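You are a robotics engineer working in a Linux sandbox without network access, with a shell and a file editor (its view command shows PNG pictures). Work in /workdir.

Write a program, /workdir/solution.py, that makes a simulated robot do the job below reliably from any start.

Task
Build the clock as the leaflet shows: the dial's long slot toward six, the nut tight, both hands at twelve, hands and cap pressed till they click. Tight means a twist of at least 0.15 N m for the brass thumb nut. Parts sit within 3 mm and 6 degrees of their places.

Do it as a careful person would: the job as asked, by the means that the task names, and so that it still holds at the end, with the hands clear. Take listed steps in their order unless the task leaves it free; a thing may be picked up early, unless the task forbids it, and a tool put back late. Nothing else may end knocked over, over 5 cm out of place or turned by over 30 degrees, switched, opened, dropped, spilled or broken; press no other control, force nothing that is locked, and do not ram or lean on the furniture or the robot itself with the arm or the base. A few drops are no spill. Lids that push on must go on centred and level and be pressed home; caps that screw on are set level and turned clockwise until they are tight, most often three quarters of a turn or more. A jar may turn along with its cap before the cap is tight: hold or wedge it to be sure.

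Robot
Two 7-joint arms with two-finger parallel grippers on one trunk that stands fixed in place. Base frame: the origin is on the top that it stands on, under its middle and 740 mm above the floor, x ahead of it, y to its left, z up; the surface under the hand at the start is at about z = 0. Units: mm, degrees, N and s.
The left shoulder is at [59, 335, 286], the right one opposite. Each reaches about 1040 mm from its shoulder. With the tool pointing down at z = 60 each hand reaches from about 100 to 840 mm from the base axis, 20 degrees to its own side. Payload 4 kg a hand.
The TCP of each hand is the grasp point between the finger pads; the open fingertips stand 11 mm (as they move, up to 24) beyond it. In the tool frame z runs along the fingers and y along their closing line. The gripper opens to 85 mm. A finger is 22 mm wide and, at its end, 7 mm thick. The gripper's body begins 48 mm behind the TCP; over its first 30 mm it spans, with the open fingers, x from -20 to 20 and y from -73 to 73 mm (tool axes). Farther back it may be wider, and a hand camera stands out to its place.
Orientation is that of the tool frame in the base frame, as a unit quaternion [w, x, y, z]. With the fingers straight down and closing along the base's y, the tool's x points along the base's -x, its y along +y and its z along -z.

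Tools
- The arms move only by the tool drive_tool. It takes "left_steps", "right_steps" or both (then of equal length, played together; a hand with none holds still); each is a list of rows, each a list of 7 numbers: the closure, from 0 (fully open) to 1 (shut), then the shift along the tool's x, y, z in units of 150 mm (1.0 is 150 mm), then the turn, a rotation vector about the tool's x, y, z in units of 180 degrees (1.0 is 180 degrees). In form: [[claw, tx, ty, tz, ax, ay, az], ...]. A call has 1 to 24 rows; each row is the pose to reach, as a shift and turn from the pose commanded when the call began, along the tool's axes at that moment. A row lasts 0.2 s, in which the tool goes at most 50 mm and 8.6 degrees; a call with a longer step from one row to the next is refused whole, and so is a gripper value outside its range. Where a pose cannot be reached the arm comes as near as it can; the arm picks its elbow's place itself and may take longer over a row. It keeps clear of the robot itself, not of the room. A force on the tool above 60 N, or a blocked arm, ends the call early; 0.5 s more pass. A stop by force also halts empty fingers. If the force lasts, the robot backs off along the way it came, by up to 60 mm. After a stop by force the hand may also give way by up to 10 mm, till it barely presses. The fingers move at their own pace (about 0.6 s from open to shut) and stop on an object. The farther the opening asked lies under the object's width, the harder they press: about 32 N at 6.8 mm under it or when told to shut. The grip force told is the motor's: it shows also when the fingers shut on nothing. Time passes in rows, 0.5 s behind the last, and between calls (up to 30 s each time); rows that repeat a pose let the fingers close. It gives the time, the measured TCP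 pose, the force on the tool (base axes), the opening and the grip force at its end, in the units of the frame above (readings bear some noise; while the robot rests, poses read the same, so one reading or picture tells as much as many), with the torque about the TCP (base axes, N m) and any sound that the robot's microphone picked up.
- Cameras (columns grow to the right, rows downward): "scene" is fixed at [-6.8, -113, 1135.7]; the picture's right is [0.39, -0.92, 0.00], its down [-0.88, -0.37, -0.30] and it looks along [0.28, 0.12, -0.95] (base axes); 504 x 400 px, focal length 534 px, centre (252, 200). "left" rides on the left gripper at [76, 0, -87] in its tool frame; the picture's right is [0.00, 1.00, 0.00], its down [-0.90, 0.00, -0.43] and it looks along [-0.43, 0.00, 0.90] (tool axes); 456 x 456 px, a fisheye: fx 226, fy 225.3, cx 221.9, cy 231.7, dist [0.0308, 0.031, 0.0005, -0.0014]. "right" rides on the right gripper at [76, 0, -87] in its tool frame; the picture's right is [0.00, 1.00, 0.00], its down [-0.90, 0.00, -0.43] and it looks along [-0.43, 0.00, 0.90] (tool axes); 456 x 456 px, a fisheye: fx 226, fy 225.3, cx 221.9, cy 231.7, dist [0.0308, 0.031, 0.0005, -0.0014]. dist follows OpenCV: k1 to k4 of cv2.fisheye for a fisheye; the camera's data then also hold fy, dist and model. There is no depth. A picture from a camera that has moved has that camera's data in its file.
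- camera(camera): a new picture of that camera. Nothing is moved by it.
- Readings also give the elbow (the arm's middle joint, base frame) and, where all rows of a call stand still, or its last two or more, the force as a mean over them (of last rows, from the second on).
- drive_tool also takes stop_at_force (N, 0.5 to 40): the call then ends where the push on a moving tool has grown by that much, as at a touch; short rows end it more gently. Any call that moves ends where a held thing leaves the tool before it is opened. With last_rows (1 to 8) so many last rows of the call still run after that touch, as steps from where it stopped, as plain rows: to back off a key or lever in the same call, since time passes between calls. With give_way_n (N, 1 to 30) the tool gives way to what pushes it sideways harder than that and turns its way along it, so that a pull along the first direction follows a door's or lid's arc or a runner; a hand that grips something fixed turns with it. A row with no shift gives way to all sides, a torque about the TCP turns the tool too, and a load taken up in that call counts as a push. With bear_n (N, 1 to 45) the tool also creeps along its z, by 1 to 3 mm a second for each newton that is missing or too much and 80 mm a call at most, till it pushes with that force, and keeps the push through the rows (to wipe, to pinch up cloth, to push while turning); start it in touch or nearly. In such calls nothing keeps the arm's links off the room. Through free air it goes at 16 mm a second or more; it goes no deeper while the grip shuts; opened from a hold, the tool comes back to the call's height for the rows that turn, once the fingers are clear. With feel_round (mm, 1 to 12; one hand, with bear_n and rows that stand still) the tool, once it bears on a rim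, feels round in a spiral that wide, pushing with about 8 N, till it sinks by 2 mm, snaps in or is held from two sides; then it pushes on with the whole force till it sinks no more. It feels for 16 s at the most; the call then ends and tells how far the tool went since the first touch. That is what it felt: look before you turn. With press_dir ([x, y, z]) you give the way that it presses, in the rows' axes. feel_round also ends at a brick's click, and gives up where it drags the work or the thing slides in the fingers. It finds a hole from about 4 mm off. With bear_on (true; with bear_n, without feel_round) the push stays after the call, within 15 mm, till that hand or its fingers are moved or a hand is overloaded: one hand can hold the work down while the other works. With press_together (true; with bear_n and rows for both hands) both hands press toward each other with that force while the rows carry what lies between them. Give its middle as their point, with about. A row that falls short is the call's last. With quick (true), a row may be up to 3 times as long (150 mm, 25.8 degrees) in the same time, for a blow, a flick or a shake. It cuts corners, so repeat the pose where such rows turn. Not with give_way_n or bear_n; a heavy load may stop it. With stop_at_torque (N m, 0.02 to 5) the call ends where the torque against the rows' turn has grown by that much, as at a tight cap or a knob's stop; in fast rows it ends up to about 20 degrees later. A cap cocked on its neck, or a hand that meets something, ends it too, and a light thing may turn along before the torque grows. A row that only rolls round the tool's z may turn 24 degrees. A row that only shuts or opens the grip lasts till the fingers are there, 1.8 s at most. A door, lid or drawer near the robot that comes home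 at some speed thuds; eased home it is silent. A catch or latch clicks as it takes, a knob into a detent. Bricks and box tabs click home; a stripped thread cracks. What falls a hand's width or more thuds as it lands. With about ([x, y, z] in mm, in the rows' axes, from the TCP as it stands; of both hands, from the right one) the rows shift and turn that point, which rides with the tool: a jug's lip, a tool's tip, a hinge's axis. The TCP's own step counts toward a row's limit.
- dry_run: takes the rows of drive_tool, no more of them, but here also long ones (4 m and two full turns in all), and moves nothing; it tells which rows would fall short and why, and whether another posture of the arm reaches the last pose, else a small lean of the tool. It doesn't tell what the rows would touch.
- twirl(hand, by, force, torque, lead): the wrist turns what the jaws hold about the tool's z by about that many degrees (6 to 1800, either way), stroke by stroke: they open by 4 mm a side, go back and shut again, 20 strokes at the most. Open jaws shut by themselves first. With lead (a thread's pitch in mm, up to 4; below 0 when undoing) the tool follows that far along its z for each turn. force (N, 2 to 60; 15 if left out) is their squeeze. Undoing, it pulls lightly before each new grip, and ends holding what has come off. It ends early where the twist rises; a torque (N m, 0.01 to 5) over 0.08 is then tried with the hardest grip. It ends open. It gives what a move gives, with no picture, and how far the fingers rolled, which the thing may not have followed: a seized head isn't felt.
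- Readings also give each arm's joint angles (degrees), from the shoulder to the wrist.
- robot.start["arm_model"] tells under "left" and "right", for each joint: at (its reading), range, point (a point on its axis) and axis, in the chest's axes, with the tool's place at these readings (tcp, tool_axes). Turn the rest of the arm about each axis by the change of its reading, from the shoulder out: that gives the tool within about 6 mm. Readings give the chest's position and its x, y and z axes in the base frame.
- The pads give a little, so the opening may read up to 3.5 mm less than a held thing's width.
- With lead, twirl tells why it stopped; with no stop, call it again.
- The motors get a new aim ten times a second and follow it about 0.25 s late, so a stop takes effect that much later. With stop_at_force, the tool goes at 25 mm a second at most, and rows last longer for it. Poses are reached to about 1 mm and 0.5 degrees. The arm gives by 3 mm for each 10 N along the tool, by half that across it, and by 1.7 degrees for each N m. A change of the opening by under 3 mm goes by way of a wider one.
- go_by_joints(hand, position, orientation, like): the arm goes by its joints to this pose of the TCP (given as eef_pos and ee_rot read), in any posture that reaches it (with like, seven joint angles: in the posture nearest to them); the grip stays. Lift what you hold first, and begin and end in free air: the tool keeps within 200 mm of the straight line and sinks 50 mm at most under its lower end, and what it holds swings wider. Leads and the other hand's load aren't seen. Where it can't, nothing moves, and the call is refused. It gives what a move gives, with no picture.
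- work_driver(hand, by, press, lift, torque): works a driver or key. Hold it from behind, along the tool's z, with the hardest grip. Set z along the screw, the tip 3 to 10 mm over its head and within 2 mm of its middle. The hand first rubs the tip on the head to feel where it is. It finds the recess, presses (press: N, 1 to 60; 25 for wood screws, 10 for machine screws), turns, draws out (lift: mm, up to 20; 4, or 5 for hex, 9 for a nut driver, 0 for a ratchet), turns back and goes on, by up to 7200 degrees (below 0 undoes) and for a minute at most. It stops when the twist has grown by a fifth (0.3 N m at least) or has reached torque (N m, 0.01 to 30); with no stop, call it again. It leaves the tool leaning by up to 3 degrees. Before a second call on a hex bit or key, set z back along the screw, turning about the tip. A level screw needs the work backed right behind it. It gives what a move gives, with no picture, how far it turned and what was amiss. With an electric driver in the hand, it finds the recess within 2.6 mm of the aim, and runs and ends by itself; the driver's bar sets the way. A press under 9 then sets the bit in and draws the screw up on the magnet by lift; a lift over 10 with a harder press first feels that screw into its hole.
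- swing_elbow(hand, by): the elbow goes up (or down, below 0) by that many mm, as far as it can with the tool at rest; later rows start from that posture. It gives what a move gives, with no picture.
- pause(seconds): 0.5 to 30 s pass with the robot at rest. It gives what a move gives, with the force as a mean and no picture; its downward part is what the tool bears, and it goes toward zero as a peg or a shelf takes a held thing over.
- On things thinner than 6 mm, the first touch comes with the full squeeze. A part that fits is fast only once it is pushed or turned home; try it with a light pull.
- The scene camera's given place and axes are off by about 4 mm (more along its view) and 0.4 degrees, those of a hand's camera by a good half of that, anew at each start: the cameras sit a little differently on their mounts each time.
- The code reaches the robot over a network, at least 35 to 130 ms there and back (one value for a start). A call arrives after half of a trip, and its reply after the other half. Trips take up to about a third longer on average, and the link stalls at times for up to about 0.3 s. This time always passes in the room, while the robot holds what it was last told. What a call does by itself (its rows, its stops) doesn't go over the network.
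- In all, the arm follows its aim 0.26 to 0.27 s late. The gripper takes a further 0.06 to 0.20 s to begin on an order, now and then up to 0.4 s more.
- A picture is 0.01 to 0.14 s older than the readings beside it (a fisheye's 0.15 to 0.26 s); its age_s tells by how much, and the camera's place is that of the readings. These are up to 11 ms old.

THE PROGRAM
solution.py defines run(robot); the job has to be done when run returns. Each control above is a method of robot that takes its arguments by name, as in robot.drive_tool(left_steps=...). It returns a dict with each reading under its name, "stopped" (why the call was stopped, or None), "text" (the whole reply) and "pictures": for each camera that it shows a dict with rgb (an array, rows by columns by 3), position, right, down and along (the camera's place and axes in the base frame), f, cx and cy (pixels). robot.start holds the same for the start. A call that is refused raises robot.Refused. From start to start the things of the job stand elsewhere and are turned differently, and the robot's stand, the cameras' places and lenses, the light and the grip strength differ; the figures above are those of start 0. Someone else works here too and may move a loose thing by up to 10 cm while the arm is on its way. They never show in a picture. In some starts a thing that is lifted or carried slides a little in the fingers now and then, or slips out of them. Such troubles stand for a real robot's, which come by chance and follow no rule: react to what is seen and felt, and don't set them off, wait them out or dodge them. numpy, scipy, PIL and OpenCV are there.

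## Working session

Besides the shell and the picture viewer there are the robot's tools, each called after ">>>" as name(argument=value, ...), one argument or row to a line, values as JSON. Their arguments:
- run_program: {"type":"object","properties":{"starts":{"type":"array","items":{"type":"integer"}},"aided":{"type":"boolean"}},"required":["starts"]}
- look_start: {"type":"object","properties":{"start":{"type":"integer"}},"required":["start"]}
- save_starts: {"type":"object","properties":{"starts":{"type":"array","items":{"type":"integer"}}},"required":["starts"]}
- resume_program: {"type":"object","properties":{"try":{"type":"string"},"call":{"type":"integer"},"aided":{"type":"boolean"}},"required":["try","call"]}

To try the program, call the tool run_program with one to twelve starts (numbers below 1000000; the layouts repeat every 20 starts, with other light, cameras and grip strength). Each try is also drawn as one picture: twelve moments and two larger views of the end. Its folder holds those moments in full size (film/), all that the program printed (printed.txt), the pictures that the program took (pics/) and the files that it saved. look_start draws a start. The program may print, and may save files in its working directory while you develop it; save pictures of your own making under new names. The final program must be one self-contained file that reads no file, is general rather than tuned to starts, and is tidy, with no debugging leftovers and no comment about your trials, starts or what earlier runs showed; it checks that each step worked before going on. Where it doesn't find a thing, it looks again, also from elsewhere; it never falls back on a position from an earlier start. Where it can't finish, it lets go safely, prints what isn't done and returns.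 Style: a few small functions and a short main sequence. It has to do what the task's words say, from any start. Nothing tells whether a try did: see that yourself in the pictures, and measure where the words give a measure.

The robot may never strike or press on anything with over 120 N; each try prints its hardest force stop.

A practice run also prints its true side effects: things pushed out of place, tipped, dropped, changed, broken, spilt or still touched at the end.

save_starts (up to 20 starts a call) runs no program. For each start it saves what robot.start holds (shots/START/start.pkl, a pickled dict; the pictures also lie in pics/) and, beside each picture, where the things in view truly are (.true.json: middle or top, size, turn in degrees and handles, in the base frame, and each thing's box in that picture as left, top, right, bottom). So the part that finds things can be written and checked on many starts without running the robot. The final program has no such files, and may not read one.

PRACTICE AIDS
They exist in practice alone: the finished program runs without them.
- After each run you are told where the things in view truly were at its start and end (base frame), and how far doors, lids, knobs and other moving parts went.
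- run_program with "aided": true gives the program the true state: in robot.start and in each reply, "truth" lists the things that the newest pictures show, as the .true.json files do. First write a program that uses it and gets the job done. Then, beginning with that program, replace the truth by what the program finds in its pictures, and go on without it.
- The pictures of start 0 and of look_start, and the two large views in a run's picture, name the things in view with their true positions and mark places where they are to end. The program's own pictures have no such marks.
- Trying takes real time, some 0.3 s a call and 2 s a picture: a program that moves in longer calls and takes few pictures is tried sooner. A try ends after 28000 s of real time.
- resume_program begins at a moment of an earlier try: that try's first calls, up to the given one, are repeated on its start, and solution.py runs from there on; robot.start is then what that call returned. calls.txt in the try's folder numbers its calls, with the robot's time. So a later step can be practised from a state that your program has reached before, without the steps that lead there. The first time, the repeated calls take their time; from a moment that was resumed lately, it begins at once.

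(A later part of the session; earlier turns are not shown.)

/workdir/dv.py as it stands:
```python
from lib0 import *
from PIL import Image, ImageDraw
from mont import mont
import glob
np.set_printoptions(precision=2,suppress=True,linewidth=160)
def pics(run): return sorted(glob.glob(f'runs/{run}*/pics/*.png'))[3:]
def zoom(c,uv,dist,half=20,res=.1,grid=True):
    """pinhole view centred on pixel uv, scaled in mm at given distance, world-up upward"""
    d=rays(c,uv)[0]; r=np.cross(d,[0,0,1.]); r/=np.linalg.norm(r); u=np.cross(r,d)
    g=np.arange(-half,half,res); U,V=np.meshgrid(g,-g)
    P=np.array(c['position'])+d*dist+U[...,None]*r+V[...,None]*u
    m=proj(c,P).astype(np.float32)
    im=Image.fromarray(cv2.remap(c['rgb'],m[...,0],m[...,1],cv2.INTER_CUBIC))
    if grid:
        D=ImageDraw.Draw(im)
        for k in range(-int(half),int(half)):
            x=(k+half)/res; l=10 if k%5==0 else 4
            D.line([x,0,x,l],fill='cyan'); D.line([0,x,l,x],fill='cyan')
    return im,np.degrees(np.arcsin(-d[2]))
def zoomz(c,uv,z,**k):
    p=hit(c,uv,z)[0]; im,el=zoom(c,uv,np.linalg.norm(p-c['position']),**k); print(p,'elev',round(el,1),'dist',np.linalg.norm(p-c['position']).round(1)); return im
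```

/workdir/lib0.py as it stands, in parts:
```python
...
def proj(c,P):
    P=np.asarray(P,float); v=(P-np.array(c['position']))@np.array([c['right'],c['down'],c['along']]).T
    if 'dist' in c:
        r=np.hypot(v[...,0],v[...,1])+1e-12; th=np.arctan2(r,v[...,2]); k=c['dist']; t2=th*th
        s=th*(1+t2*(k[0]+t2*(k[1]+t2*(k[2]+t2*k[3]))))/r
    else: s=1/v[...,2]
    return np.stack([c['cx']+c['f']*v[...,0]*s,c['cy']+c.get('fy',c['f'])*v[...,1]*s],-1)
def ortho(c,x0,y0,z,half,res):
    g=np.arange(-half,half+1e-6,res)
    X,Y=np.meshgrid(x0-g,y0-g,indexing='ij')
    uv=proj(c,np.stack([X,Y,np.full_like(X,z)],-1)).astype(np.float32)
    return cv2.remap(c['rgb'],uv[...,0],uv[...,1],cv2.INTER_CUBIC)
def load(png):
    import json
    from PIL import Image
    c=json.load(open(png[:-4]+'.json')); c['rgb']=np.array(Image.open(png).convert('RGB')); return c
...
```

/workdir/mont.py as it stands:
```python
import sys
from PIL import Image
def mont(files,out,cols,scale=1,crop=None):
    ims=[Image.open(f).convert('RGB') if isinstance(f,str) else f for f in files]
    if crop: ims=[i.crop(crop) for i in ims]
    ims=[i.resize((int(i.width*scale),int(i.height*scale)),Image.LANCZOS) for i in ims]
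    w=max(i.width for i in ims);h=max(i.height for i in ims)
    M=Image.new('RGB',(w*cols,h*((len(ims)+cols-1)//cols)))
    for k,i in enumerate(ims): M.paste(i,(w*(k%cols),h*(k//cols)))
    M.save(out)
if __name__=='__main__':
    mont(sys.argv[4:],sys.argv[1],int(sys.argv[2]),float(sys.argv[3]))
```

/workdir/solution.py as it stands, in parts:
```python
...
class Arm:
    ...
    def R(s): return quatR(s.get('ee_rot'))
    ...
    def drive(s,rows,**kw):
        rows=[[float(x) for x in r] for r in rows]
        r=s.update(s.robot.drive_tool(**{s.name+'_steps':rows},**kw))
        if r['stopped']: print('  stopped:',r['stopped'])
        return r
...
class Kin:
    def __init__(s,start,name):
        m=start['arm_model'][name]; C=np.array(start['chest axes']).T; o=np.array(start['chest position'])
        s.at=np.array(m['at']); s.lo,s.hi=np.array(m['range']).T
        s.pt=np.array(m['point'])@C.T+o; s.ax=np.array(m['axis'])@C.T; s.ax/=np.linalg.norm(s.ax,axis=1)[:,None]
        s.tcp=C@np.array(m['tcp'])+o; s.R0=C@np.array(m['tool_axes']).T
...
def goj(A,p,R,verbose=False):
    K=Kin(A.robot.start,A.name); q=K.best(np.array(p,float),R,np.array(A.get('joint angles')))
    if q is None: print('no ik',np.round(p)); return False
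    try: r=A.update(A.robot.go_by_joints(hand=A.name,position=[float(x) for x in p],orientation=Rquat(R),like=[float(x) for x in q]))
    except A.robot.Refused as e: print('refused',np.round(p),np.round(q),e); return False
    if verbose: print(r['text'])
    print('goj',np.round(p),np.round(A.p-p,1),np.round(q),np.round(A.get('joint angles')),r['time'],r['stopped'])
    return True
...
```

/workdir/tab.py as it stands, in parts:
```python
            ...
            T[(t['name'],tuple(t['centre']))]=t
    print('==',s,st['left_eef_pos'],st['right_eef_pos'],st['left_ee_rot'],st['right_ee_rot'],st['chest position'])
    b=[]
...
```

```bash
cd /workdir
python3 - <<'E'
from dv import *
import json
ims=[]
for s in range(20):
    run=f'00{6+s//10}_start{s}/'
    f=sorted(glob.glob(f'runs/{run}pics/*right.png'))[1:]
    T={t['name']:t for g in glob.glob(f'shots/{s}/pics/*.true.json') for t in json.load(open(g))['things']}
    d=T['sand dollar dial']['centre']
    c=load(f[0])
    ims.append(Image.fromarray(ortho(c,d[0]-130,d[1],10,230,1.2)))
mont(ims,'v/a.png',5)
E
```

```text
(no output)
```

View /workdir/v/a.png

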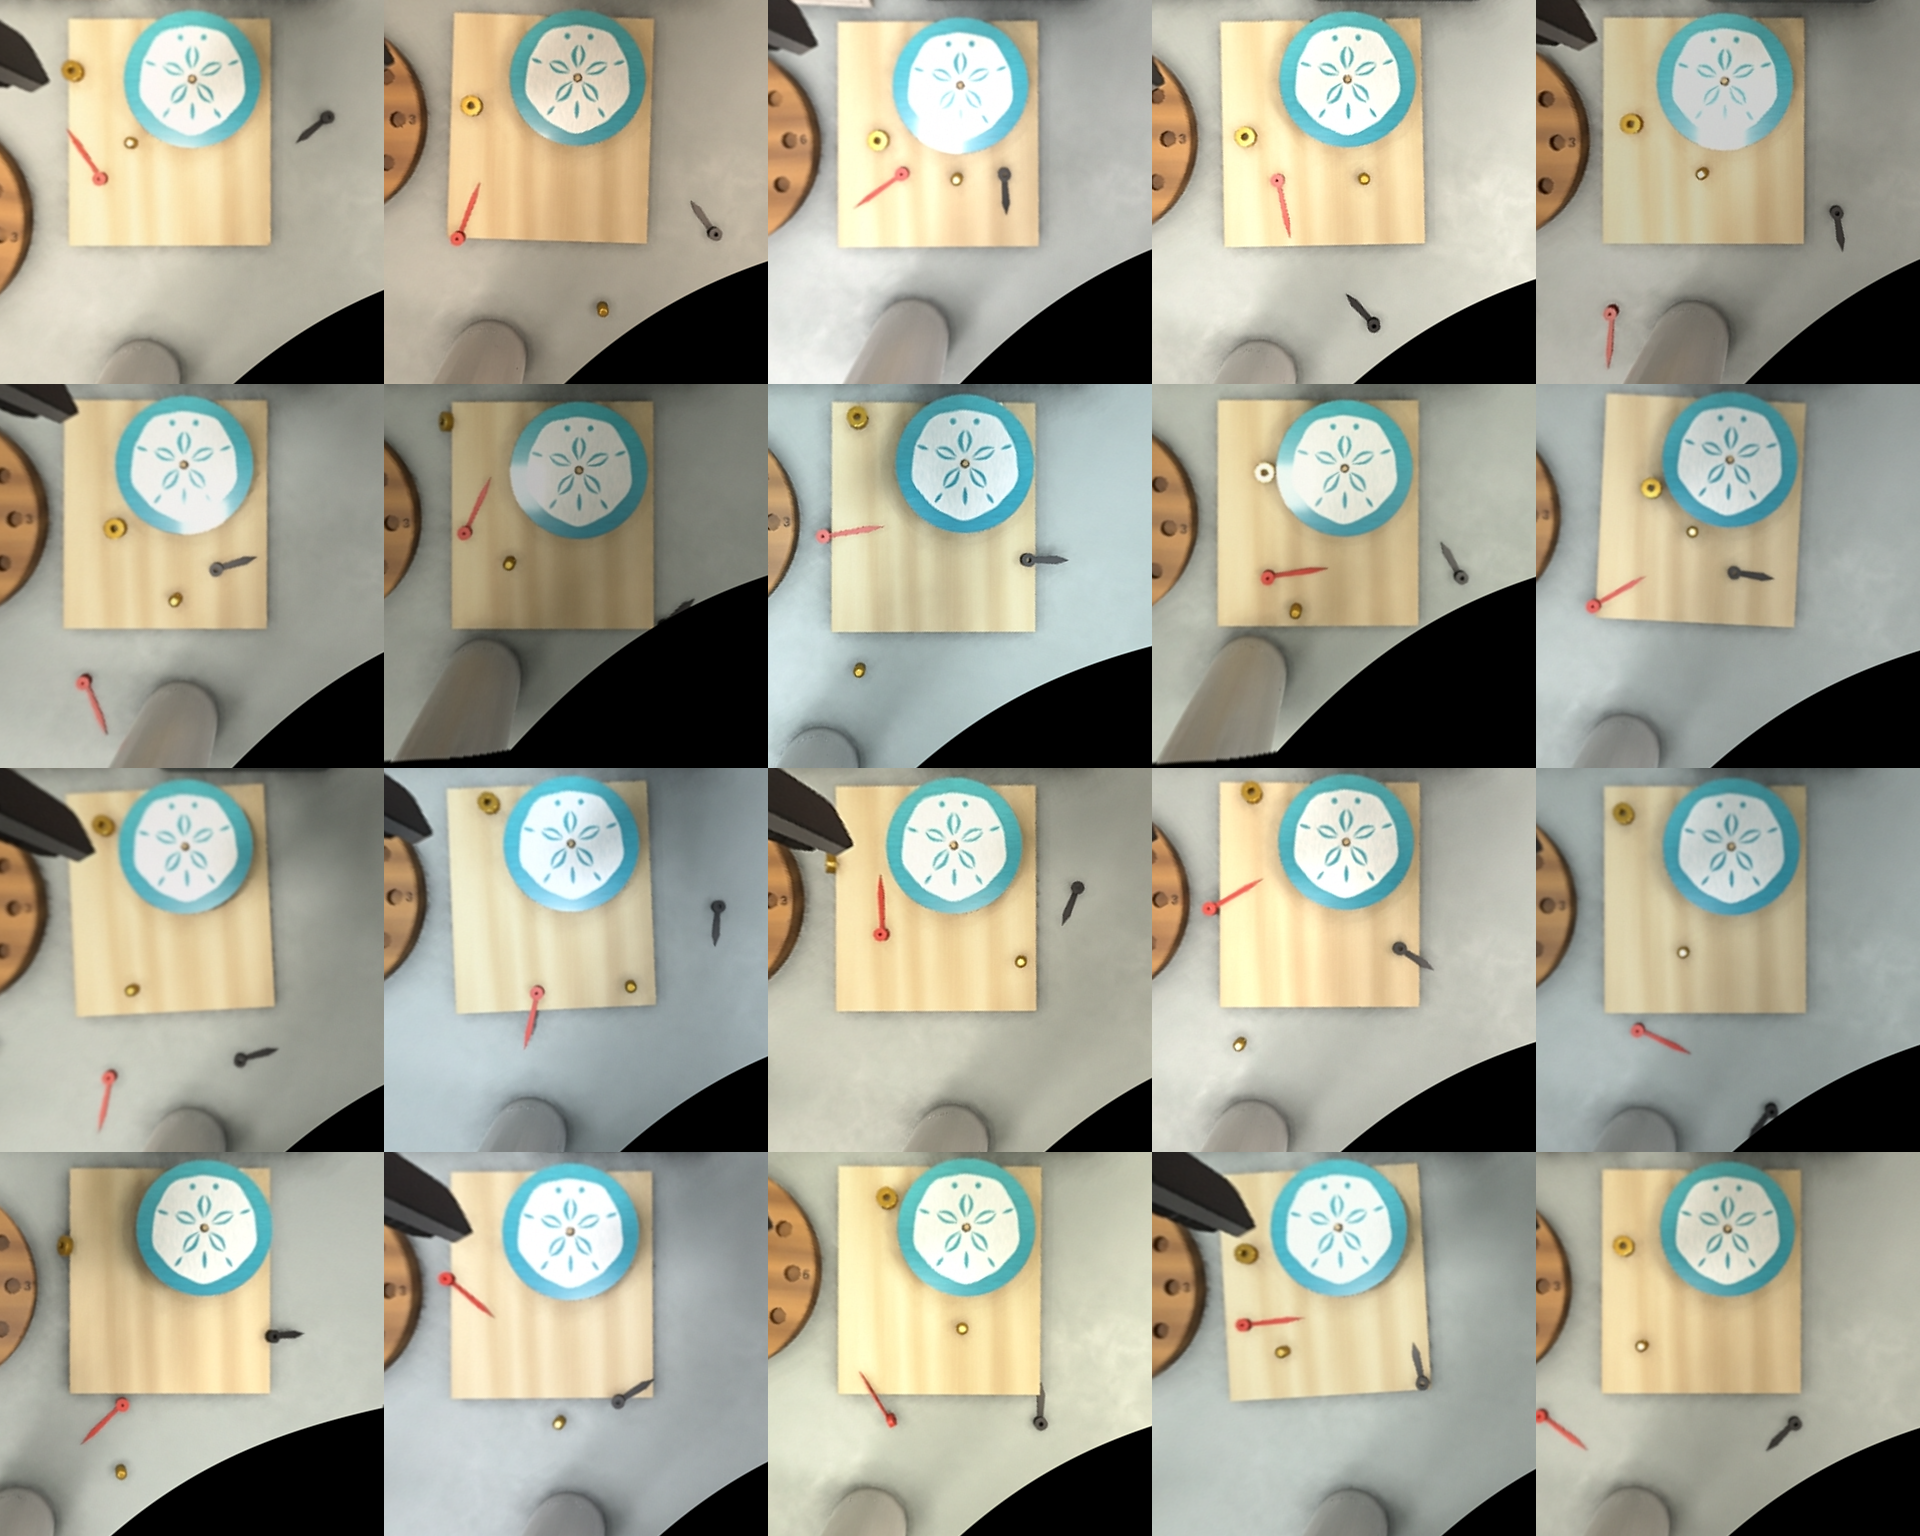

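```bash
cd /workdir
cat > parts_px.py <<'E'
import json,glob,numpy as np
# pixel coords in survey montage tile: cap, minute hub, hour hub, nut
PX={0:((131,142),(100,179),(327,117),(73,71)),1:((218,309),(73,238),(330,233),(87,105)),2:((188,179),(134,173),(237,174),(110,140)),3:((212,179),(126,180),(222,324),(93,136)),4:((166,173),(75,313),(300,212),(95,123)),
5:((175,216),(83,298),(216,185),(115,143)),6:((126,179),(80,149),(282,243),(62,37)),7:((91,286),(55,152),(259,175),(89,33)),8:((143,226),(115,193),(309,192),(112,88)),9:((156,148),(57,222),(198,189),(115,103)),
10:((132,221),(110,309),(241,291),(103,57)),11:((247,218),(154,224),(334,139),(105,34)),12:((253,194),(113,166),(309,120),(63,95)),13:((88,275),(58,141),(247,180),(100,25)),14:((147,184),(102,263),(235,342),(88,46)),
15:((121,319),(123,253),(272,184),(65,94)),16:((175,270),(62,127),(234,250),(52,80)),17:((194,177),(123,268),(273,270),(118,46)),18:((131,199),(91,173),(271,231),(94,101)),19:((105,194),(6,264),(259,271),(87,94))}
def truth(s): return list({(t['name'],tuple(t['centre'])):t for g in glob.glob(f'shots/{s}/pics/*.true.json') for t in json.load(open(g))['things']}.values())
def approx(s):
    d=[t for t in truth(s) if 'dial' in t['name']][0]['centre']
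    return {n:np.array([d[0]-130+230-v*1.2,d[1]+230-u*1.2,10]) for n,(u,v) in zip(('cap','minute','hour','nut'),PX[s])}
def survey(s): return sorted(glob.glob(f'runs/00{6+s//10}_start{s}/pics/*.png'))
E
python3 - <<'E'
from dv import *
from parts_px import *
def best(s,p):
    C=[load(f) for f in survey(s)[3:] if 'right' in f]
    C=[c for c in C if 30<proj(c,p)[1]<255 and 40<proj(c,p)[0]<410]
    return sorted(C,key=lambda c:np.linalg.norm(p-c['position']))
ims=[]
for s in range(20):
    p=approx(s)['cap']; ims.append(Image.fromarray(ortho(best(s,p)[0],p[0],p[1],10,20,.25)))
mont(ims,'v/a.png',10)
ims=[]
for s,n in ((7,'minute'),(13,'minute'),(1,'minute'),(9,'minute'),(16,'minute'),(15,'hour'),(6,'nut'),(12,'nut')):
    p=approx(s)[n]
    for c in best(s,p)[:2]: ims.append(Image.fromarray(ortho(c,p[0],p[1],10,30,.3)))
mont(ims,'v/b.png',8)
mont(['v/a.png','v/b.png'],'v/c.png',1)
E
```

```text
(no output)
```

View /workdir/v/c.png

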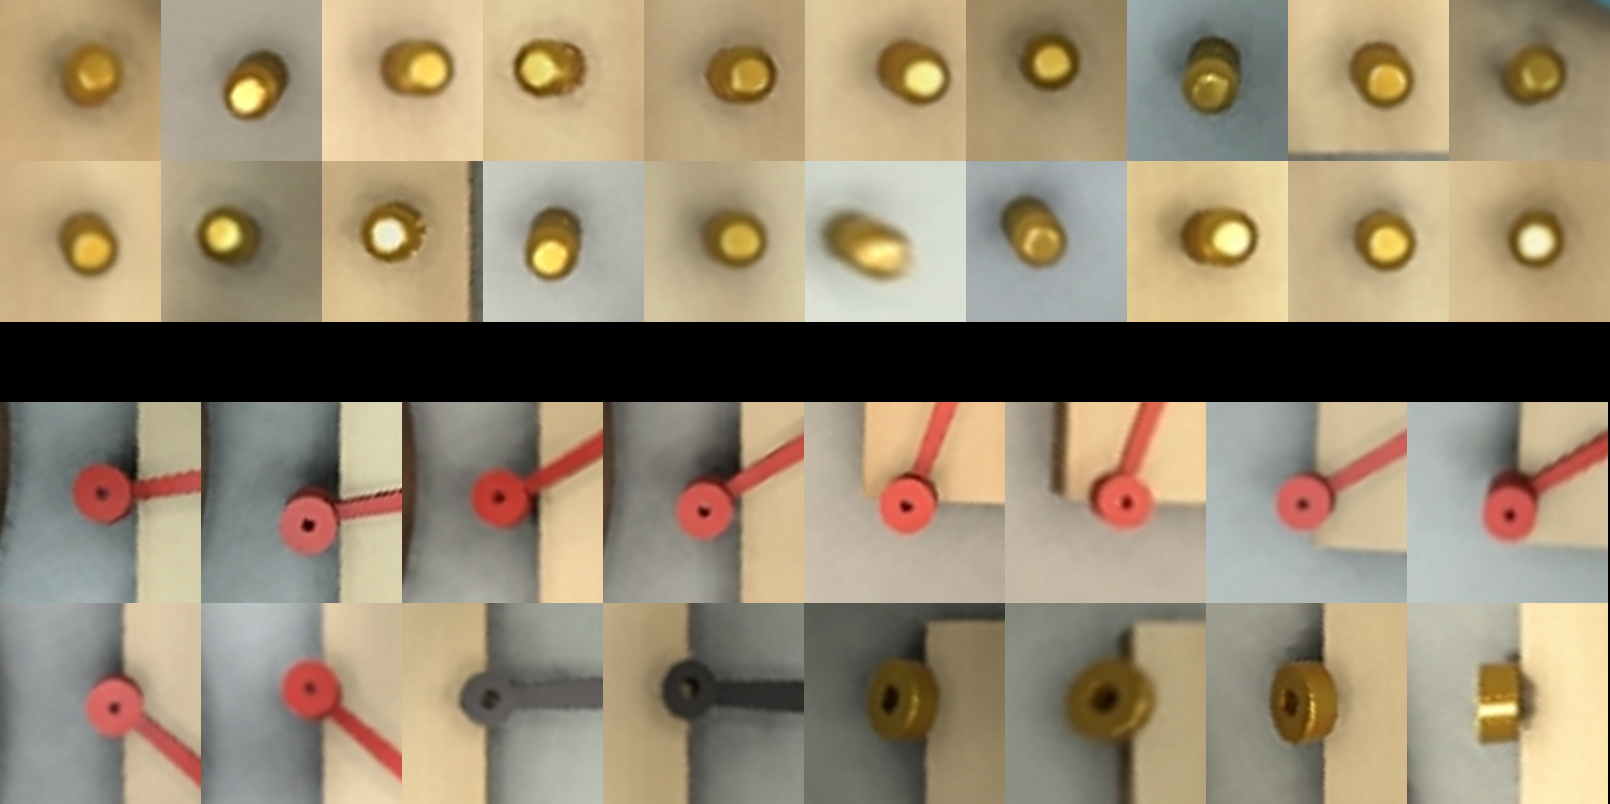

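```bash
cd /workdir
python3 - <<'E'
from dv import *
from parts_px import *
ims=[]
for s in (0,6,8,11,15,18):
    f=[x for x in survey(s)[3:] if 'left' in x]
    ims+= [Image.open(f[0]).rotate(180),Image.open(f[1]).rotate(180)]
mont(ims,'v/a.png',4,1.0,(0,90,456,456))
E
```

```text
(no output)
```

View /workdir/v/a.png

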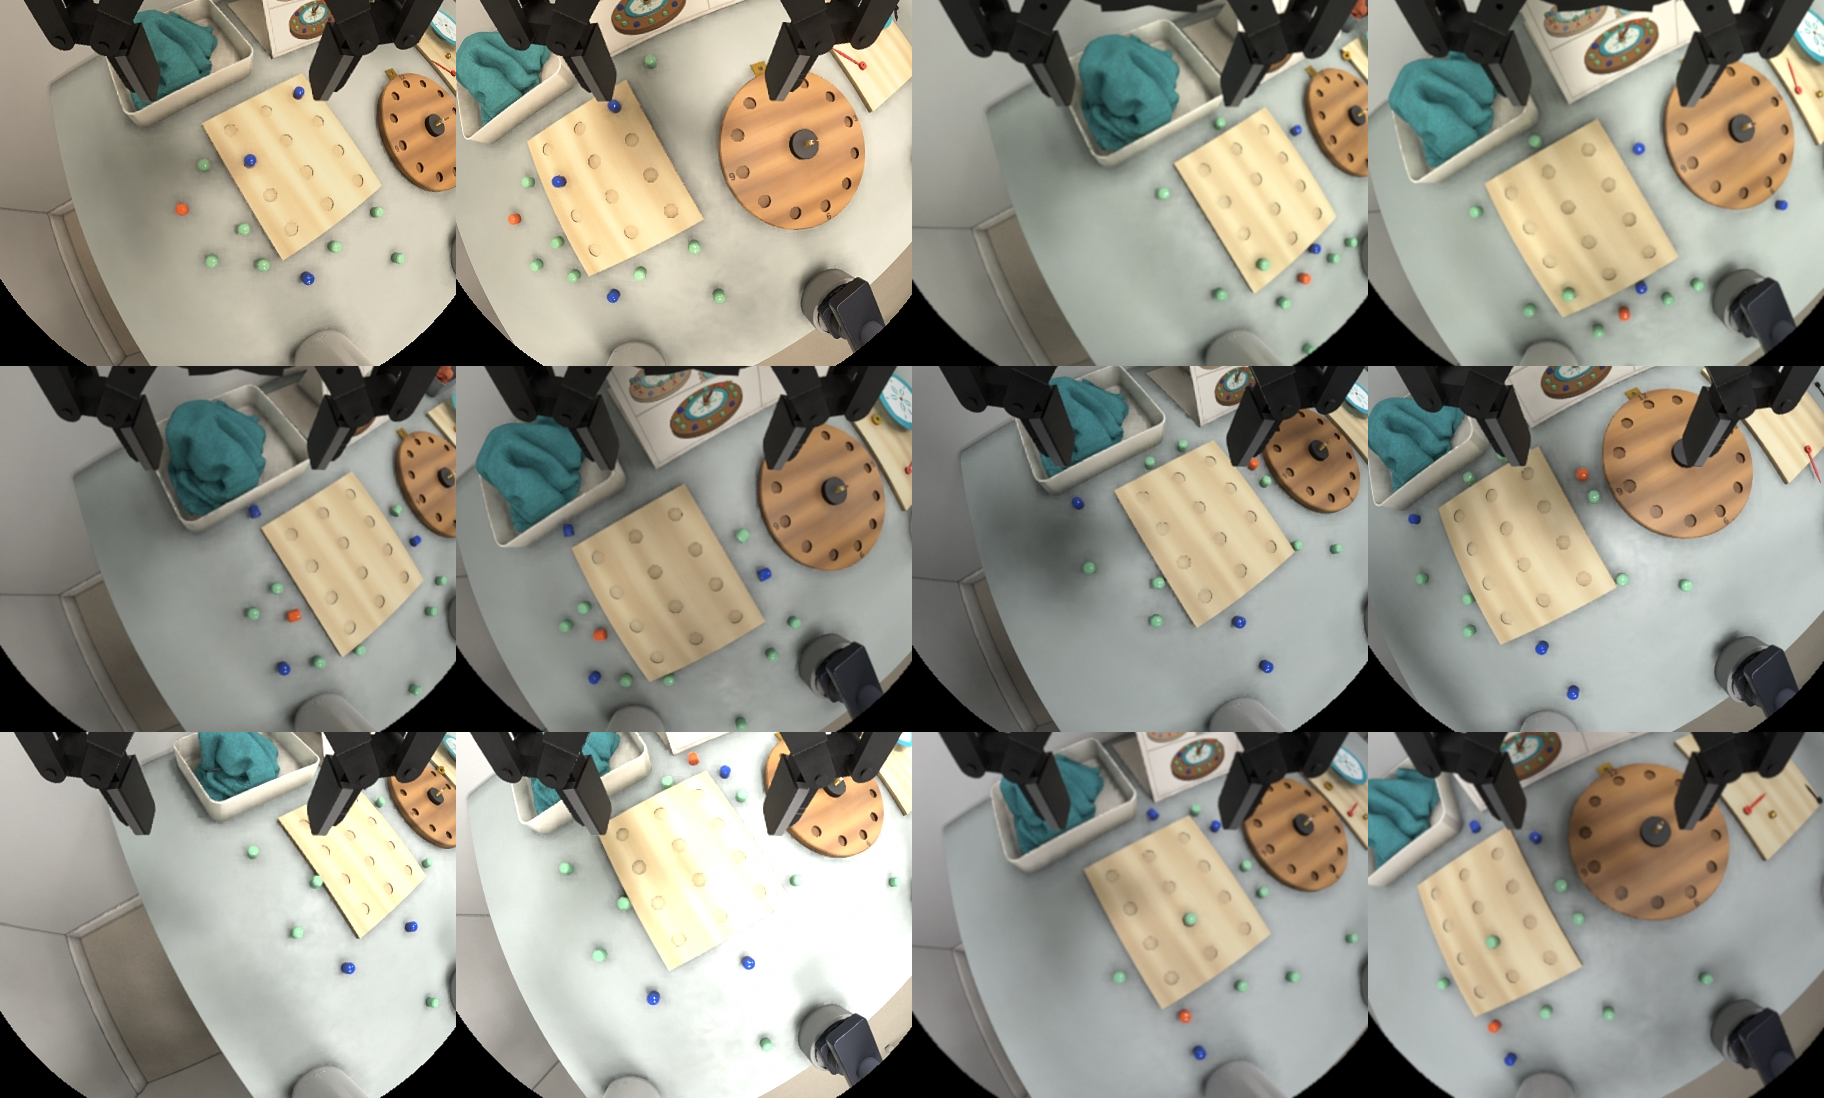

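```bash
cd /workdir; mkdir -p src
cat > src/a_geo.py <<'E'
"""Builds the sand dollar clock: dial, nut, twelve beads, hour hand, minute hand, cap.

Lengths are in mm, angles in degrees, forces in N.  A pose is a 4 x 4 matrix in the base frame.
"""
import itertools
from dataclasses import dataclass

import cv2
import numpy as np
from scipy import ndimage
from scipy.optimize import least_squares
from scipy.spatial.transform import Rotation

X, Y, Z = np.eye(3)


class Trouble(Exception):
    """A step did not work."""


# ---------------------------------------------------------------- geometry

def norm(v):
    return np.linalg.norm(v, axis=-1)


def unit(v):
    return v / np.maximum(norm(v), 1e-9)[..., None]


def wrap(angle, period=360):
    return (angle + period / 2) % period - period / 2


def heading(angle):
    """Level unit vectors at these angles from the x axis."""
    a = np.radians(angle)
    return np.stack([np.cos(a), np.sin(a), np.zeros_like(a)], -1)


def bearing(v):
    return np.degrees(np.arctan2(v[..., 1], v[..., 0]))


def angle_between(a, b):
    return np.degrees(np.arccos(np.clip(np.sum(unit(a) * unit(b), -1), -1, 1)))


def pose(shift=(0, 0, 0), turn=(0, 0, 0)):
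    """The pose with this origin and this rotation vector."""
    m = np.eye(4)
    m[:3, :3] = Rotation.from_rotvec(np.array(turn, float), degrees=True).as_matrix()
    m[:3, 3] = shift
    return m


def turn_of(m):
    return Rotation.from_matrix(m[..., :3, :3]).as_rotvec(degrees=True)


def inverse(m):
    return np.linalg.inv(m)


def apply(m, points):
    return points @ np.swapaxes(m[..., :3, :3], -1, -2) + (m[..., None, :3, 3] if m.ndim > 2 else m[:3, 3])


def shifted(m, by):
    m = m.copy()
    m[..., :3, 3] += by
    return m


def pointing(yaw, lean=0.0, toward=0.0):
    """A tool that points down, its camera facing along yaw, its wrist leaning toward a bearing."""
    return pose(turn=lean * heading(toward + 90)) @ pose(turn=yaw * Z) @ pose(turn=180 * Y)


def aimed(attitude, target, at=(0, 0, 0)):
    """The tool pose with this attitude that has the target at the point `at` of the tool frame."""
    m = attitude.copy()
    m[..., :3, 3] = target - attitude[..., :3, :3] @ np.array(at, float)
    return m


def circle(radius, z=0.0, count=24):
    return radius * heading(np.arange(count) * 360 / count) + z * Z


def grid(*axes):
    return np.stack(np.meshgrid(*axes, indexing='ij'), -1).reshape(-1, len(axes)).astype(float)


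# ---------------------------------------------------------------- pictures

class View:
    """A hand camera's picture.  `mount` is that camera's correction, shared by all its pictures."""

    def __init__(self, picture, mount):
        self.rgb = np.asarray(picture['rgb'], np.float32)
        self.given = pose(picture['position'])
        self.given[:3, :3] = np.array([picture['right'], picture['down'], picture['along']]).T
        self.focal = np.array([picture['f'], picture['fy']])
        self.centre = np.array([picture['cx'], picture['cy']])
        self.dist = np.array(picture['dist'])
        self.mount = mount

    @property
    def frame(self):
        return self.given @ pose(self.mount[:3], self.mount[3:])

    @property
    def origin(self):
        return self.frame[:3, 3]

    def stretch(self, theta):
        return 1 + np.polyval([*self.dist[::-1], 0], theta ** 2)

    def project(self, points):
        frame = self.frame
        v = (points - frame[:3, 3]) @ frame[:3, :3]
        off = np.maximum(norm(v[..., :2]), 1e-9)
        theta = np.arctan2(off, v[..., 2])
        return self.centre + self.focal * v[..., :2] * (theta * self.stretch(theta) / off)[..., None]

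    def rays(self, pixels):
        v = (pixels - self.centre) / self.focal
        theta = norm(v)
        for _ in range(10):
            theta = norm(v) / self.stretch(theta)
        return np.concatenate([unit(v) * np.sin(theta)[..., None], np.cos(theta)[..., None]], -1) @ self.frame[:3, :3].T

    def hit(self, pixels, z):
        """Where these pixels' rays meet the level plane at height z."""
        rays, origin = self.rays(pixels), self.origin
        return origin + rays * ((z - origin[2]) / np.minimum(rays[..., 2], -1e-3))[..., None]


def sample(image, pixels):
    """The image's values between its pixels."""
    flat = pixels.reshape(-1, 2).astype(np.float32)
    padded = np.resize(flat, (-(-len(flat) // 1024), 1024, 2))
    values = cv2.remap(image.astype(np.float32), padded, None, cv2.INTER_CUBIC, borderMode=cv2.BORDER_REPLICATE)
    return values.reshape(-1, *image.shape[2:])[:len(flat)].reshape(pixels.shape[:-1] + image.shape[2:])
E
cat > src/b_arm.py <<'E'


# ---------------------------------------------------------------- the arms

UPPER_ARM, FOREARM, WRIST_TO_TCP = 420.8, 314.3, 309.5
CAMERA = np.array([76.0, 0.0, -87.0])
SWIVELS = np.arange(-75, 76, 12.5)


def tip_reach(width):
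    """How far the fingertips stand beyond the TCP at this opening."""
    return np.sqrt(57.15 ** 2 - (width / 2 - 5) ** 2) - 32.8


def zyz(m):
    """Both sets of Euler angles of rotation matrices, along a new last but one axis."""
    a = np.degrees(np.stack([np.arctan2(m[..., 1, 2], m[..., 0, 2]), np.arccos(np.clip(m[..., 2, 2], -1, 1)),
                             np.arctan2(m[..., 2, 1], -m[..., 2, 0])], -1))
    return np.stack([a, wrap(a * [1, -1, 1] + [180, 0, 180])], -2)


class Arm:
    """One arm with its gripper and camera.  `shared` holds the robot's latest reply."""

    def __init__(self, robot, name, shared):
        self.robot, self.name, self.shared = robot, name, shared
        model = robot.start['arm_model'][name]
        self.side = 1 if name == 'left' else -1
        self.limit = np.array(model['range'])
        self.shoulder = np.array(robot.start['chest position']) + [*model['point'][0][:2], 0]
        self.signs = np.array([-1, 1, 1, 1, 1, 1, 1]) * np.where(np.arange(7) % 2, 1, self.side)
        self.mount = np.zeros(6)
        self.claw = 0.0

    def read(self, key):
        return np.array(self.shared['reply'][f'{self.name}_{key}'], float)

    @property
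    def tool(self):
        m = pose(self.read('eef_pos'))
        m[:3, :3] = Rotation.from_quat(np.roll(self.read('ee_rot'), -1)).as_matrix()
        return m

    @property
    def width(self):
        return float(self.read('gripper_width'))

    def call(self, control, **arguments):
        self.shared['reply'] = getattr(self.robot, control)(**arguments)
        return self.shared['reply']

    def postures(self, tools):
        """Joint angles (poses, postures, 7) for tool poses, and each posture's room to its limits."""
        wrist = (tools[:, :3, 3] - WRIST_TO_TCP * tools[:, :3, 2] - self.shoulder)[:, None]
        span = np.clip(norm(wrist), 150, 734)[..., None]
        along = (UPPER_ARM ** 2 - FOREARM ** 2 + span ** 2) / (2 * span)
        side = unit(np.cross(Z, wrist))
        swing = heading(SWIVELS)
        outward = swing[:, :1] * np.cross(unit(wrist), side) + swing[:, 1:2] * side
        elbow = along * unit(wrist) + np.sqrt(np.maximum(UPPER_ARM ** 2 - along ** 2, 1)) * outward
        upper, fore = unit(elbow), unit(wrist - elbow)
        hinge = unit(np.cross(upper, fore))
        first = zyz(np.stack([np.cross(hinge, upper), hinge, upper], -1))
        last = zyz(np.stack([np.cross(hinge, fore), hinge, fore], -2) @ (tools[:, None, :3, :3] * [-1, -1, 1]))
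        q = np.zeros((len(tools), len(SWIVELS), 2, 2, 7))
        q[..., :3], q[..., 4:] = first[:, :, :, None], last[:, :, None]
        q[..., 3] = angle_between(upper, fore)[..., None, None]
        q = (q * self.signs).reshape(len(tools), -1, 7)
        room = np.minimum(q - self.limit[:, 0], self.limit[:, 1] - q)
        room[..., 3] = np.minimum(room[..., 3] * 2, q[..., 3] - 18)
        return q, np.minimum(room.min(-1), np.repeat(elbow[..., 2], 4, 1) / 4)

    def tools_at(self, joints):
        """The tool poses at these joint angles."""
        m = np.tile(pose(self.shoulder), (len(joints), 1, 1))
        for i, length in enumerate([0, UPPER_ARM, 0, FOREARM, 0, WRIST_TO_TCP, 0]):
            turn = np.outer(joints[:, i] * self.signs[i], Y if i % 2 else Z)
            m[:, :3, :3] = m[:, :3, :3] @ Rotation.from_rotvec(turn, degrees=True).as_matrix()
            m[:, :3, 3] += length * m[:, :3, 2]
        return m @ pose(turn=180 * Z)

    def rows(self, goal, pace=40.0, count=1):
        """Rows of drive_tool along the straight line to a pose, at most `pace` long each."""
        change = inverse(self.tool) @ goal
        shift, turn = change[:3, 3], turn_of(change)
        count = int(np.ceil(max(count, norm(shift) / pace, norm(turn) / 7)))
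        return [[self.claw, *(shift * k / count / 150), *(turn * k / count / 180)] for k in range(1, count + 1)]

    def drive(self, rows, **options):
        rows = np.array(rows, float).tolist()
        return self.call('drive_tool', **{f'{self.name}_steps': rows}, **options)

    def line(self, goal, pace=40.0, **options):
        """Moves straight to a pose; tells whether something stopped the hand."""
        while True:
            rows = self.rows(goal, pace)
            stopped = self.drive(rows[:24], **options)['stopped']
            if stopped or len(rows) <= 24 or not np.any(np.abs(self.rows(goal, pace)[-1]) < np.abs(rows[-1]) - .05):
                return bool(stopped)

    def miss(self, goal):
        """How far the tool is from a pose; a degree counts as a mm."""
        change = inverse(self.tool) @ goal
        return max(norm(change[:3, 3]), norm(turn_of(change)))

    def settle(self, goal, within=0.25):
        """Moves to a nearby pose and trims away what the readings show to be left."""
        for _ in range(4):
            if self.miss(goal) < within or self.line(goal):
                break

    def open(self, width):
        self.claw = float(np.clip(1 - width / 85, 0, 1))
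        self.drive([[self.claw, 0, 0, 0, 0, 0, 0]])

    def look(self):
        return View(self.robot.camera(camera=self.name)['pictures'][self.name], self.mount)

    def swing(self, goal, joints):
        quaternion = np.roll(Rotation.from_matrix(goal[:3, :3]).as_quat(), 1)
        return self.call('go_by_joints', hand=self.name, position=goal[:3, 3].tolist(),
                         orientation=quaternion.tolist(), like=joints.tolist())
E
cat > build.py <<'E'
import sys,glob
src=''.join(open(f).read() for f in sorted(glob.glob('src/*.py')))
open('lib.py','w').write(src)
for f in sys.argv[1:]: src+='\n\n'+open(f).read()
open('solution.py','w').write(src)
E
mkdir -p t; cat > t/cal.py <<'E'
def simple_go(A,tools,cost=0):
    tools=np.array(tools); q,room=A.postures(tools)
    c=np.abs(q-A.read('joint angles')).max(-1)/30+np.maximum(25-room,0)*.3+1e3*(room<6)+np.repeat(np.abs(SWIVELS),4)/30+np.asarray(cost)[...,None]
    i,j=np.unravel_index(c.argmin(),c.shape)
    if c[i,j]>500: print('no ik'); return None
    try: A.swing(tools[i],q[i,j])
    except A.robot.Refused as e: print('refused',e); return None
    return tools[i]
def run(robot):
    sh={'reply':robot.start}; L=Arm(robot,'left',sh); R=Arm(robot,'right',sh)
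    b=np.array([t for t in robot.start['truth'] if 'oak' in t['name']][0]['centre']); b[2]=22
    for A,B in ((L,R),(R,L)):
        simple_go(B,[aimed(pointing(y),[330,480*B.side,250]) for y in range(0,360,30)])
        for yaw,at in ((0,(76,0,130)),(60,(40,0,110)),(120,(76,0,80)),(180,(76,0,150)),(240,(40,0,110)),(300,(76,0,80))):
            opts=[(l,t) for l in (0,12,24,36) for t in range(0,360,30)]
            if simple_go(A,[aimed(pointing(yaw,l,t),b,at) for l,t in opts],[l/4 for l,t in opts]) is not None: A.look()
    if robot.start['left_eef_pos'][0]!=476.7: return
    for yaw in (180,130,230):
        opts=[(l,t) for l in (20,30,40) for t in range(0,360,30)]
        if simple_go(R,[aimed(pointing(yaw,l,t),[20,0,50],(30,0,170)) for l,t in opts],[l/4+abs(wrap(t-yaw-180))/10 for l,t in opts]) is not None: R.look()
    simple_go(R,[aimed(pointing(90),[400,-620,100])])
    for w in (85,70,55,40,25,18,8,0):
        R.open(w); g=aimed(pointing(90),[400,-620,32]); R.line(g); e0=R.miss(g); R.settle(g,.1); e1=R.miss(g)
        R.line(shifted(g,-25*Z),stop_at_force=3,pace=2); z0=R.tool[2,3]
        r=R.call('pause',seconds=.5)
        print(w,R.width,'miss',round(e0,2),round(e1,2),'z',z0,R.tool[2,3],R.read('contact_force'))
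        R.line(g); R.look()
E
python3 build.py t/cal.py; python3 - <<'E'
from lib import *
import pickle
class Rb: pass
for s in (0,17):
    r=Rb(); r.start=pickle.load(open(f'shots/{s}/start.pkl','rb'))
    for n in ('left','right'):
        A=Arm(r,n,{'reply':r.start}); q0=A.read('joint angles'); q,room=A.postures(A.tool[None])
        j=np.abs(q[0]-q0).max(1).argmin(); print(q0,q[0,j].round(),room[0,j].round(),np.abs(A.tools_at(q[0])-A.tool).max().round(3),(A.tools_at(q0[None])[0]-A.tool)[:3,3].round(1))
E
```

```text
[-12.6  21.1 -30.4  93.2  11.4  68.7 159.7] [-13.  20. -31.  94.  11.  69. 159.] 16.0 0.0 [ 6.5  1.3 -1.7]
[  9.5  21.6 -30.   79.9  10.7  81.3 140.6] [ 10.  21. -29.  81.  10.  81. 141.] 34.0 0.0 [ 6.   1.  -2.3]
[ 11.8  24.6 -27.2  89.   11.8  69.3 139. ] [ 12.  24. -27.  90.  11.  69. 139.] 36.0 0.0 [ 4.8 -1.3 -2.3]
[119.7 -40.2  78.2  97.2  39.3  92.  136.7] [123. -42.  76.  96.  41.  95. 133.] 22.0 0.0 [ -3.3 -13.3  -8.1]
```

>>> run_program(
  starts=[0,15,18],
  aided=true,
)

```text
start 0: the program ran to its end; ended at 145 s after 112 calls; force stops 0; side effects: none; picture: runs/008_start0/film.png
truly, at the start (base frame, mm): oak clock back middle [266.0, -74.0, 33.0], turned -98.0 degrees; orange glass bead middle [374.0, 392.0, 10.0], turned -69.0 degrees; green glass bead middle [417.0, 334.0, 10.0], turned 152.0 degrees; green glass bead middle [120.0, 146.0, 10.0], turned 112.0 degrees; blue glass bead middle [445.0, 139.0, 19.0], turned -90.0 degrees; green glass bead middle [209.0, 229.0, 10.0], turned 162.0 degrees; green glass bead middle [486.0, 57.0, 10.0], turned 160.0 degrees; blue glass bead middle [387.0, 271.0, 19.0], turned -90.0 degrees; green glass bead middle [208.0, 138.0, 10.0], turned 48.0 degrees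; green glass bead middle [307.0, 329.0, 10.0], turned -13.0 degrees; blue glass bead middle [193.0, 288.0, 10.0], turned 42.0 degrees; green glass bead middle [247.0, 332.0, 10.0], turned 88.0 degrees; green glass bead middle [288.0, 391.0, 10.0], turned 4.0 degrees; sand dollar dial middle [413.0, -395.0, 38.0], turned -90.0 degrees; brass thumb nut middle [429.0, -253.0, 17.0], turned 113.0 degrees; short hour hand middle [363.0, -539.0, 3.0], turned 39.0 degrees
truly, at the end (base frame, mm): oak clock back middle [266.0, -74.0, 33.0], turned -98.0 degrees; orange glass bead middle [374.0, 392.0, 10.0], turned -69.0 degrees; green glass bead middle [417.0, 334.0, 10.0], turned 152.0 degrees; green glass bead middle [120.0, 146.0, 10.0], turned 112.0 degrees; blue glass bead middle [445.0, 139.0, 19.0], turned -90.0 degrees; green glass bead middle [209.0, 229.0, 10.0], turned 162.0 degrees; green glass bead middle [486.0, 57.0, 10.0], turned 160.0 degrees; blue glass bead middle [387.0, 271.0, 19.0], turned -90.0 degrees; green glass bead middle [208.0, 138.0, 10.0], turned 48.0 degrees; green glass bead middle [307.0, 329.0, 10.0], turned -13.0 degrees; blue glass bead middle [193.0, 288.0, 10.0], turned 42.0 degrees; green glass bead middle [247.0, 332.0, 10.0], turned 88.0 degrees; green glass bead middle [288.0, 391.0, 10.0], turned 4.0 degrees; sand dollar dial middle [413.0, -395.0, 38.0], turned -90.0 degrees; brass thumb nut middle [429.0, -253.0, 17.0], turned 113.0 degrees; short hour hand middle [363.0, -539.0, 3.0], turned 39.0 degrees
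refused it found no way there; nothing moved
85 85.1 miss 1.75 1.3 z 11.0 11.1 [ 0.6 -0.4  0.4]
70 70.4 miss 0.59 0.2 z 16.4 16.4 [-0.2  0.1  1.5]
55 55.4 miss 0.83 0.66 z 20.0 20.0 [-0.2  0.5  1.3]
40 40.6 miss 1.05 0.79 z 22.5 22.5 [-0.2  0.3  0.3]
25 25.2 miss 0.54 0.59 z 24.0 24.0 [-0.2 -0.5 -0.1]
18 18.4 miss 0.71 0.55 z 24.3 24.3 [-0.2  0.6  0.2]
8 8.3 miss 0.71 0.94 z 24.2 24.2 [-0.1  0.   0.4]
0 0.0 miss 0.32 0.62 z 23.7 23.7 [-0.3 -0.1  0.2]

start 15: the program ran to its end; ended at 46 s after 26 calls; force stops 0; side effects: none; picture: runs/008_start15/film.png
truly, at the start (base frame, mm): oak clock back middle [364.0, -230.0, 33.0], turned -90.0 degrees; orange glass bead middle [513.0, -40.0, 9.0], turned 64.0 degrees; green glass bead middle [445.0, 227.0, 10.0], turned -81.0 degrees; green glass bead middle [254.0, -74.0, 10.0], turned -102.0 degrees; blue glass bead middle [190.0, 54.0, 10.0], turned -18.0 degrees; green glass bead middle [303.0, 236.0, 10.0], turned 166.0 degrees; green glass bead middle [412.0, -72.0, 10.0], turned 140.0 degrees; blue glass bead middle [463.0, -73.0, 10.0], turned 72.0 degrees; green glass bead middle [52.0, 93.0, 10.0], turned 59.0 degrees; green glass bead middle [490.0, 20.0, 10.0], turned -148.0 degrees; blue glass bead middle [212.0, 197.0, 10.0], turned -13.0 degrees; green glass bead middle [352.0, 165.0, 10.0], turned -31.0 degrees; green glass bead middle [139.0, -259.0, 10.0], turned 82.0 degrees; sand dollar dial middle [413.0, -545.0, 38.0], turned -90.0 degrees; brass thumb nut middle [400.0, -389.0, 12.0], turned -172.0 degrees; short hour hand middle [293.0, -656.0, 10.0], turned -178.0 degrees
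truly, at the end (base frame, mm): oak clock back middle [364.0, -230.0, 33.0], turned -90.0 degrees; orange glass bead middle [513.0, -40.0, 9.0], turned 64.0 degrees; green glass bead middle [445.0, 227.0, 10.0], turned -81.0 degrees; green glass bead middle [254.0, -74.0, 10.0], turned -102.0 degrees; blue glass bead middle [190.0, 54.0, 10.0], turned -18.0 degrees; green glass bead middle [303.0, 236.0, 10.0], turned 166.0 degrees; green glass bead middle [412.0, -72.0, 10.0], turned 140.0 degrees; blue glass bead middle [463.0, -73.0, 10.0], turned 72.0 degrees; green glass bead middle [52.0, 93.0, 10.0], turned 59.0 degrees; green glass bead middle [490.0, 20.0, 10.0], turned -148.0 degrees; blue glass bead middle [212.0, 197.0, 10.0], turned -13.0 degrees; green glass bead middle [352.0, 165.0, 10.0], turned -31.0 degrees; green glass bead middle [139.0, -259.0, 10.0], turned 82.0 degrees; sand dollar dial middle [413.0, -545.0, 38.0], turned -90.0 degrees; brass thumb nut middle [400.0, -389.0, 12.0], turned -172.0 degrees; long minute hand middle [185.0, -436.0, 3.0], turned 45.0 degrees

start 18: the program ran to its end; ended at 59 s after 26 calls; force stops 0; side effects: none; picture: runs/008_start18/film.png
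truly, at the start (base frame, mm): oak clock back middle [364.0, -30.0, 33.0], turned -90.0 degrees; orange glass bead middle [211.0, 333.0, 10.0], turned 99.0 degrees; green glass bead middle [200.0, 240.0, 10.0], turned -179.0 degrees; green glass bead middle [121.0, 10.0, 10.0], turned 141.0 degrees; blue glass bead middle [512.0, 209.0, 9.0], turned -86.0 degrees; green glass bead middle [352.0, 124.0, 10.0], turned 79.0 degrees; green glass bead middle [155.0, 160.0, 10.0], turned 32.0 degrees; blue glass bead middle [148.0, 344.0, 10.0], turned 89.0 degrees; green glass bead middle [299.0, 126.0, 10.0], turned -26.0 degrees; green glass bead middle [308.0, 384.0, 10.0], turned -129.0 degrees; blue glass bead middle [438.0, 125.0, 10.0], turned -38.0 degrees; green glass bead middle [482.0, 137.0, 10.0], turned -145.0 degrees; green glass bead middle [329.0, 255.0, 19.0], turned 116.0 degrees; sand dollar dial middle [414.0, -328.0, 38.0], turned -87.0 degrees; brass thumb nut middle [391.0, -212.0, 17.0], turned -166.0 degrees; short hour hand middle [259.0, -414.0, 15.0], turned -77.0 degrees
truly, at the end (base frame, mm): oak clock back middle [364.0, -30.0, 33.0], turned -90.0 degrees; orange glass bead middle [211.0, 333.0, 10.0], turned 99.0 degrees; green glass bead middle [200.0, 240.0, 10.0], turned -179.0 degrees; green glass bead middle [121.0, 10.0, 10.0], turned 141.0 degrees; blue glass bead middle [512.0, 209.0, 9.0], turned -86.0 degrees; green glass bead middle [352.0, 124.0, 10.0], turned 79.0 degrees; green glass bead middle [155.0, 160.0, 10.0], turned 32.0 degrees; blue glass bead middle [148.0, 344.0, 10.0], turned 89.0 degrees; green glass bead middle [299.0, 126.0, 10.0], turned -26.0 degrees; green glass bead middle [308.0, 384.0, 10.0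], turned -129.0 degrees; blue glass bead middle [438.0, 125.0, 10.0], turned -38.0 degrees; green glass bead middle [482.0, 137.0, 10.0], turned -145.0 degrees; green glass bead middle [329.0, 255.0, 19.0], turned 116.0 degrees; sand dollar dial middle [414.0, -328.0, 38.0], turned -87.0 degrees; brass thumb nut middle [391.0, -212.0, 17.0], turned -166.0 degrees; short hour hand middle [259.0, -414.0, 15.0], turned -77.0 degrees
```

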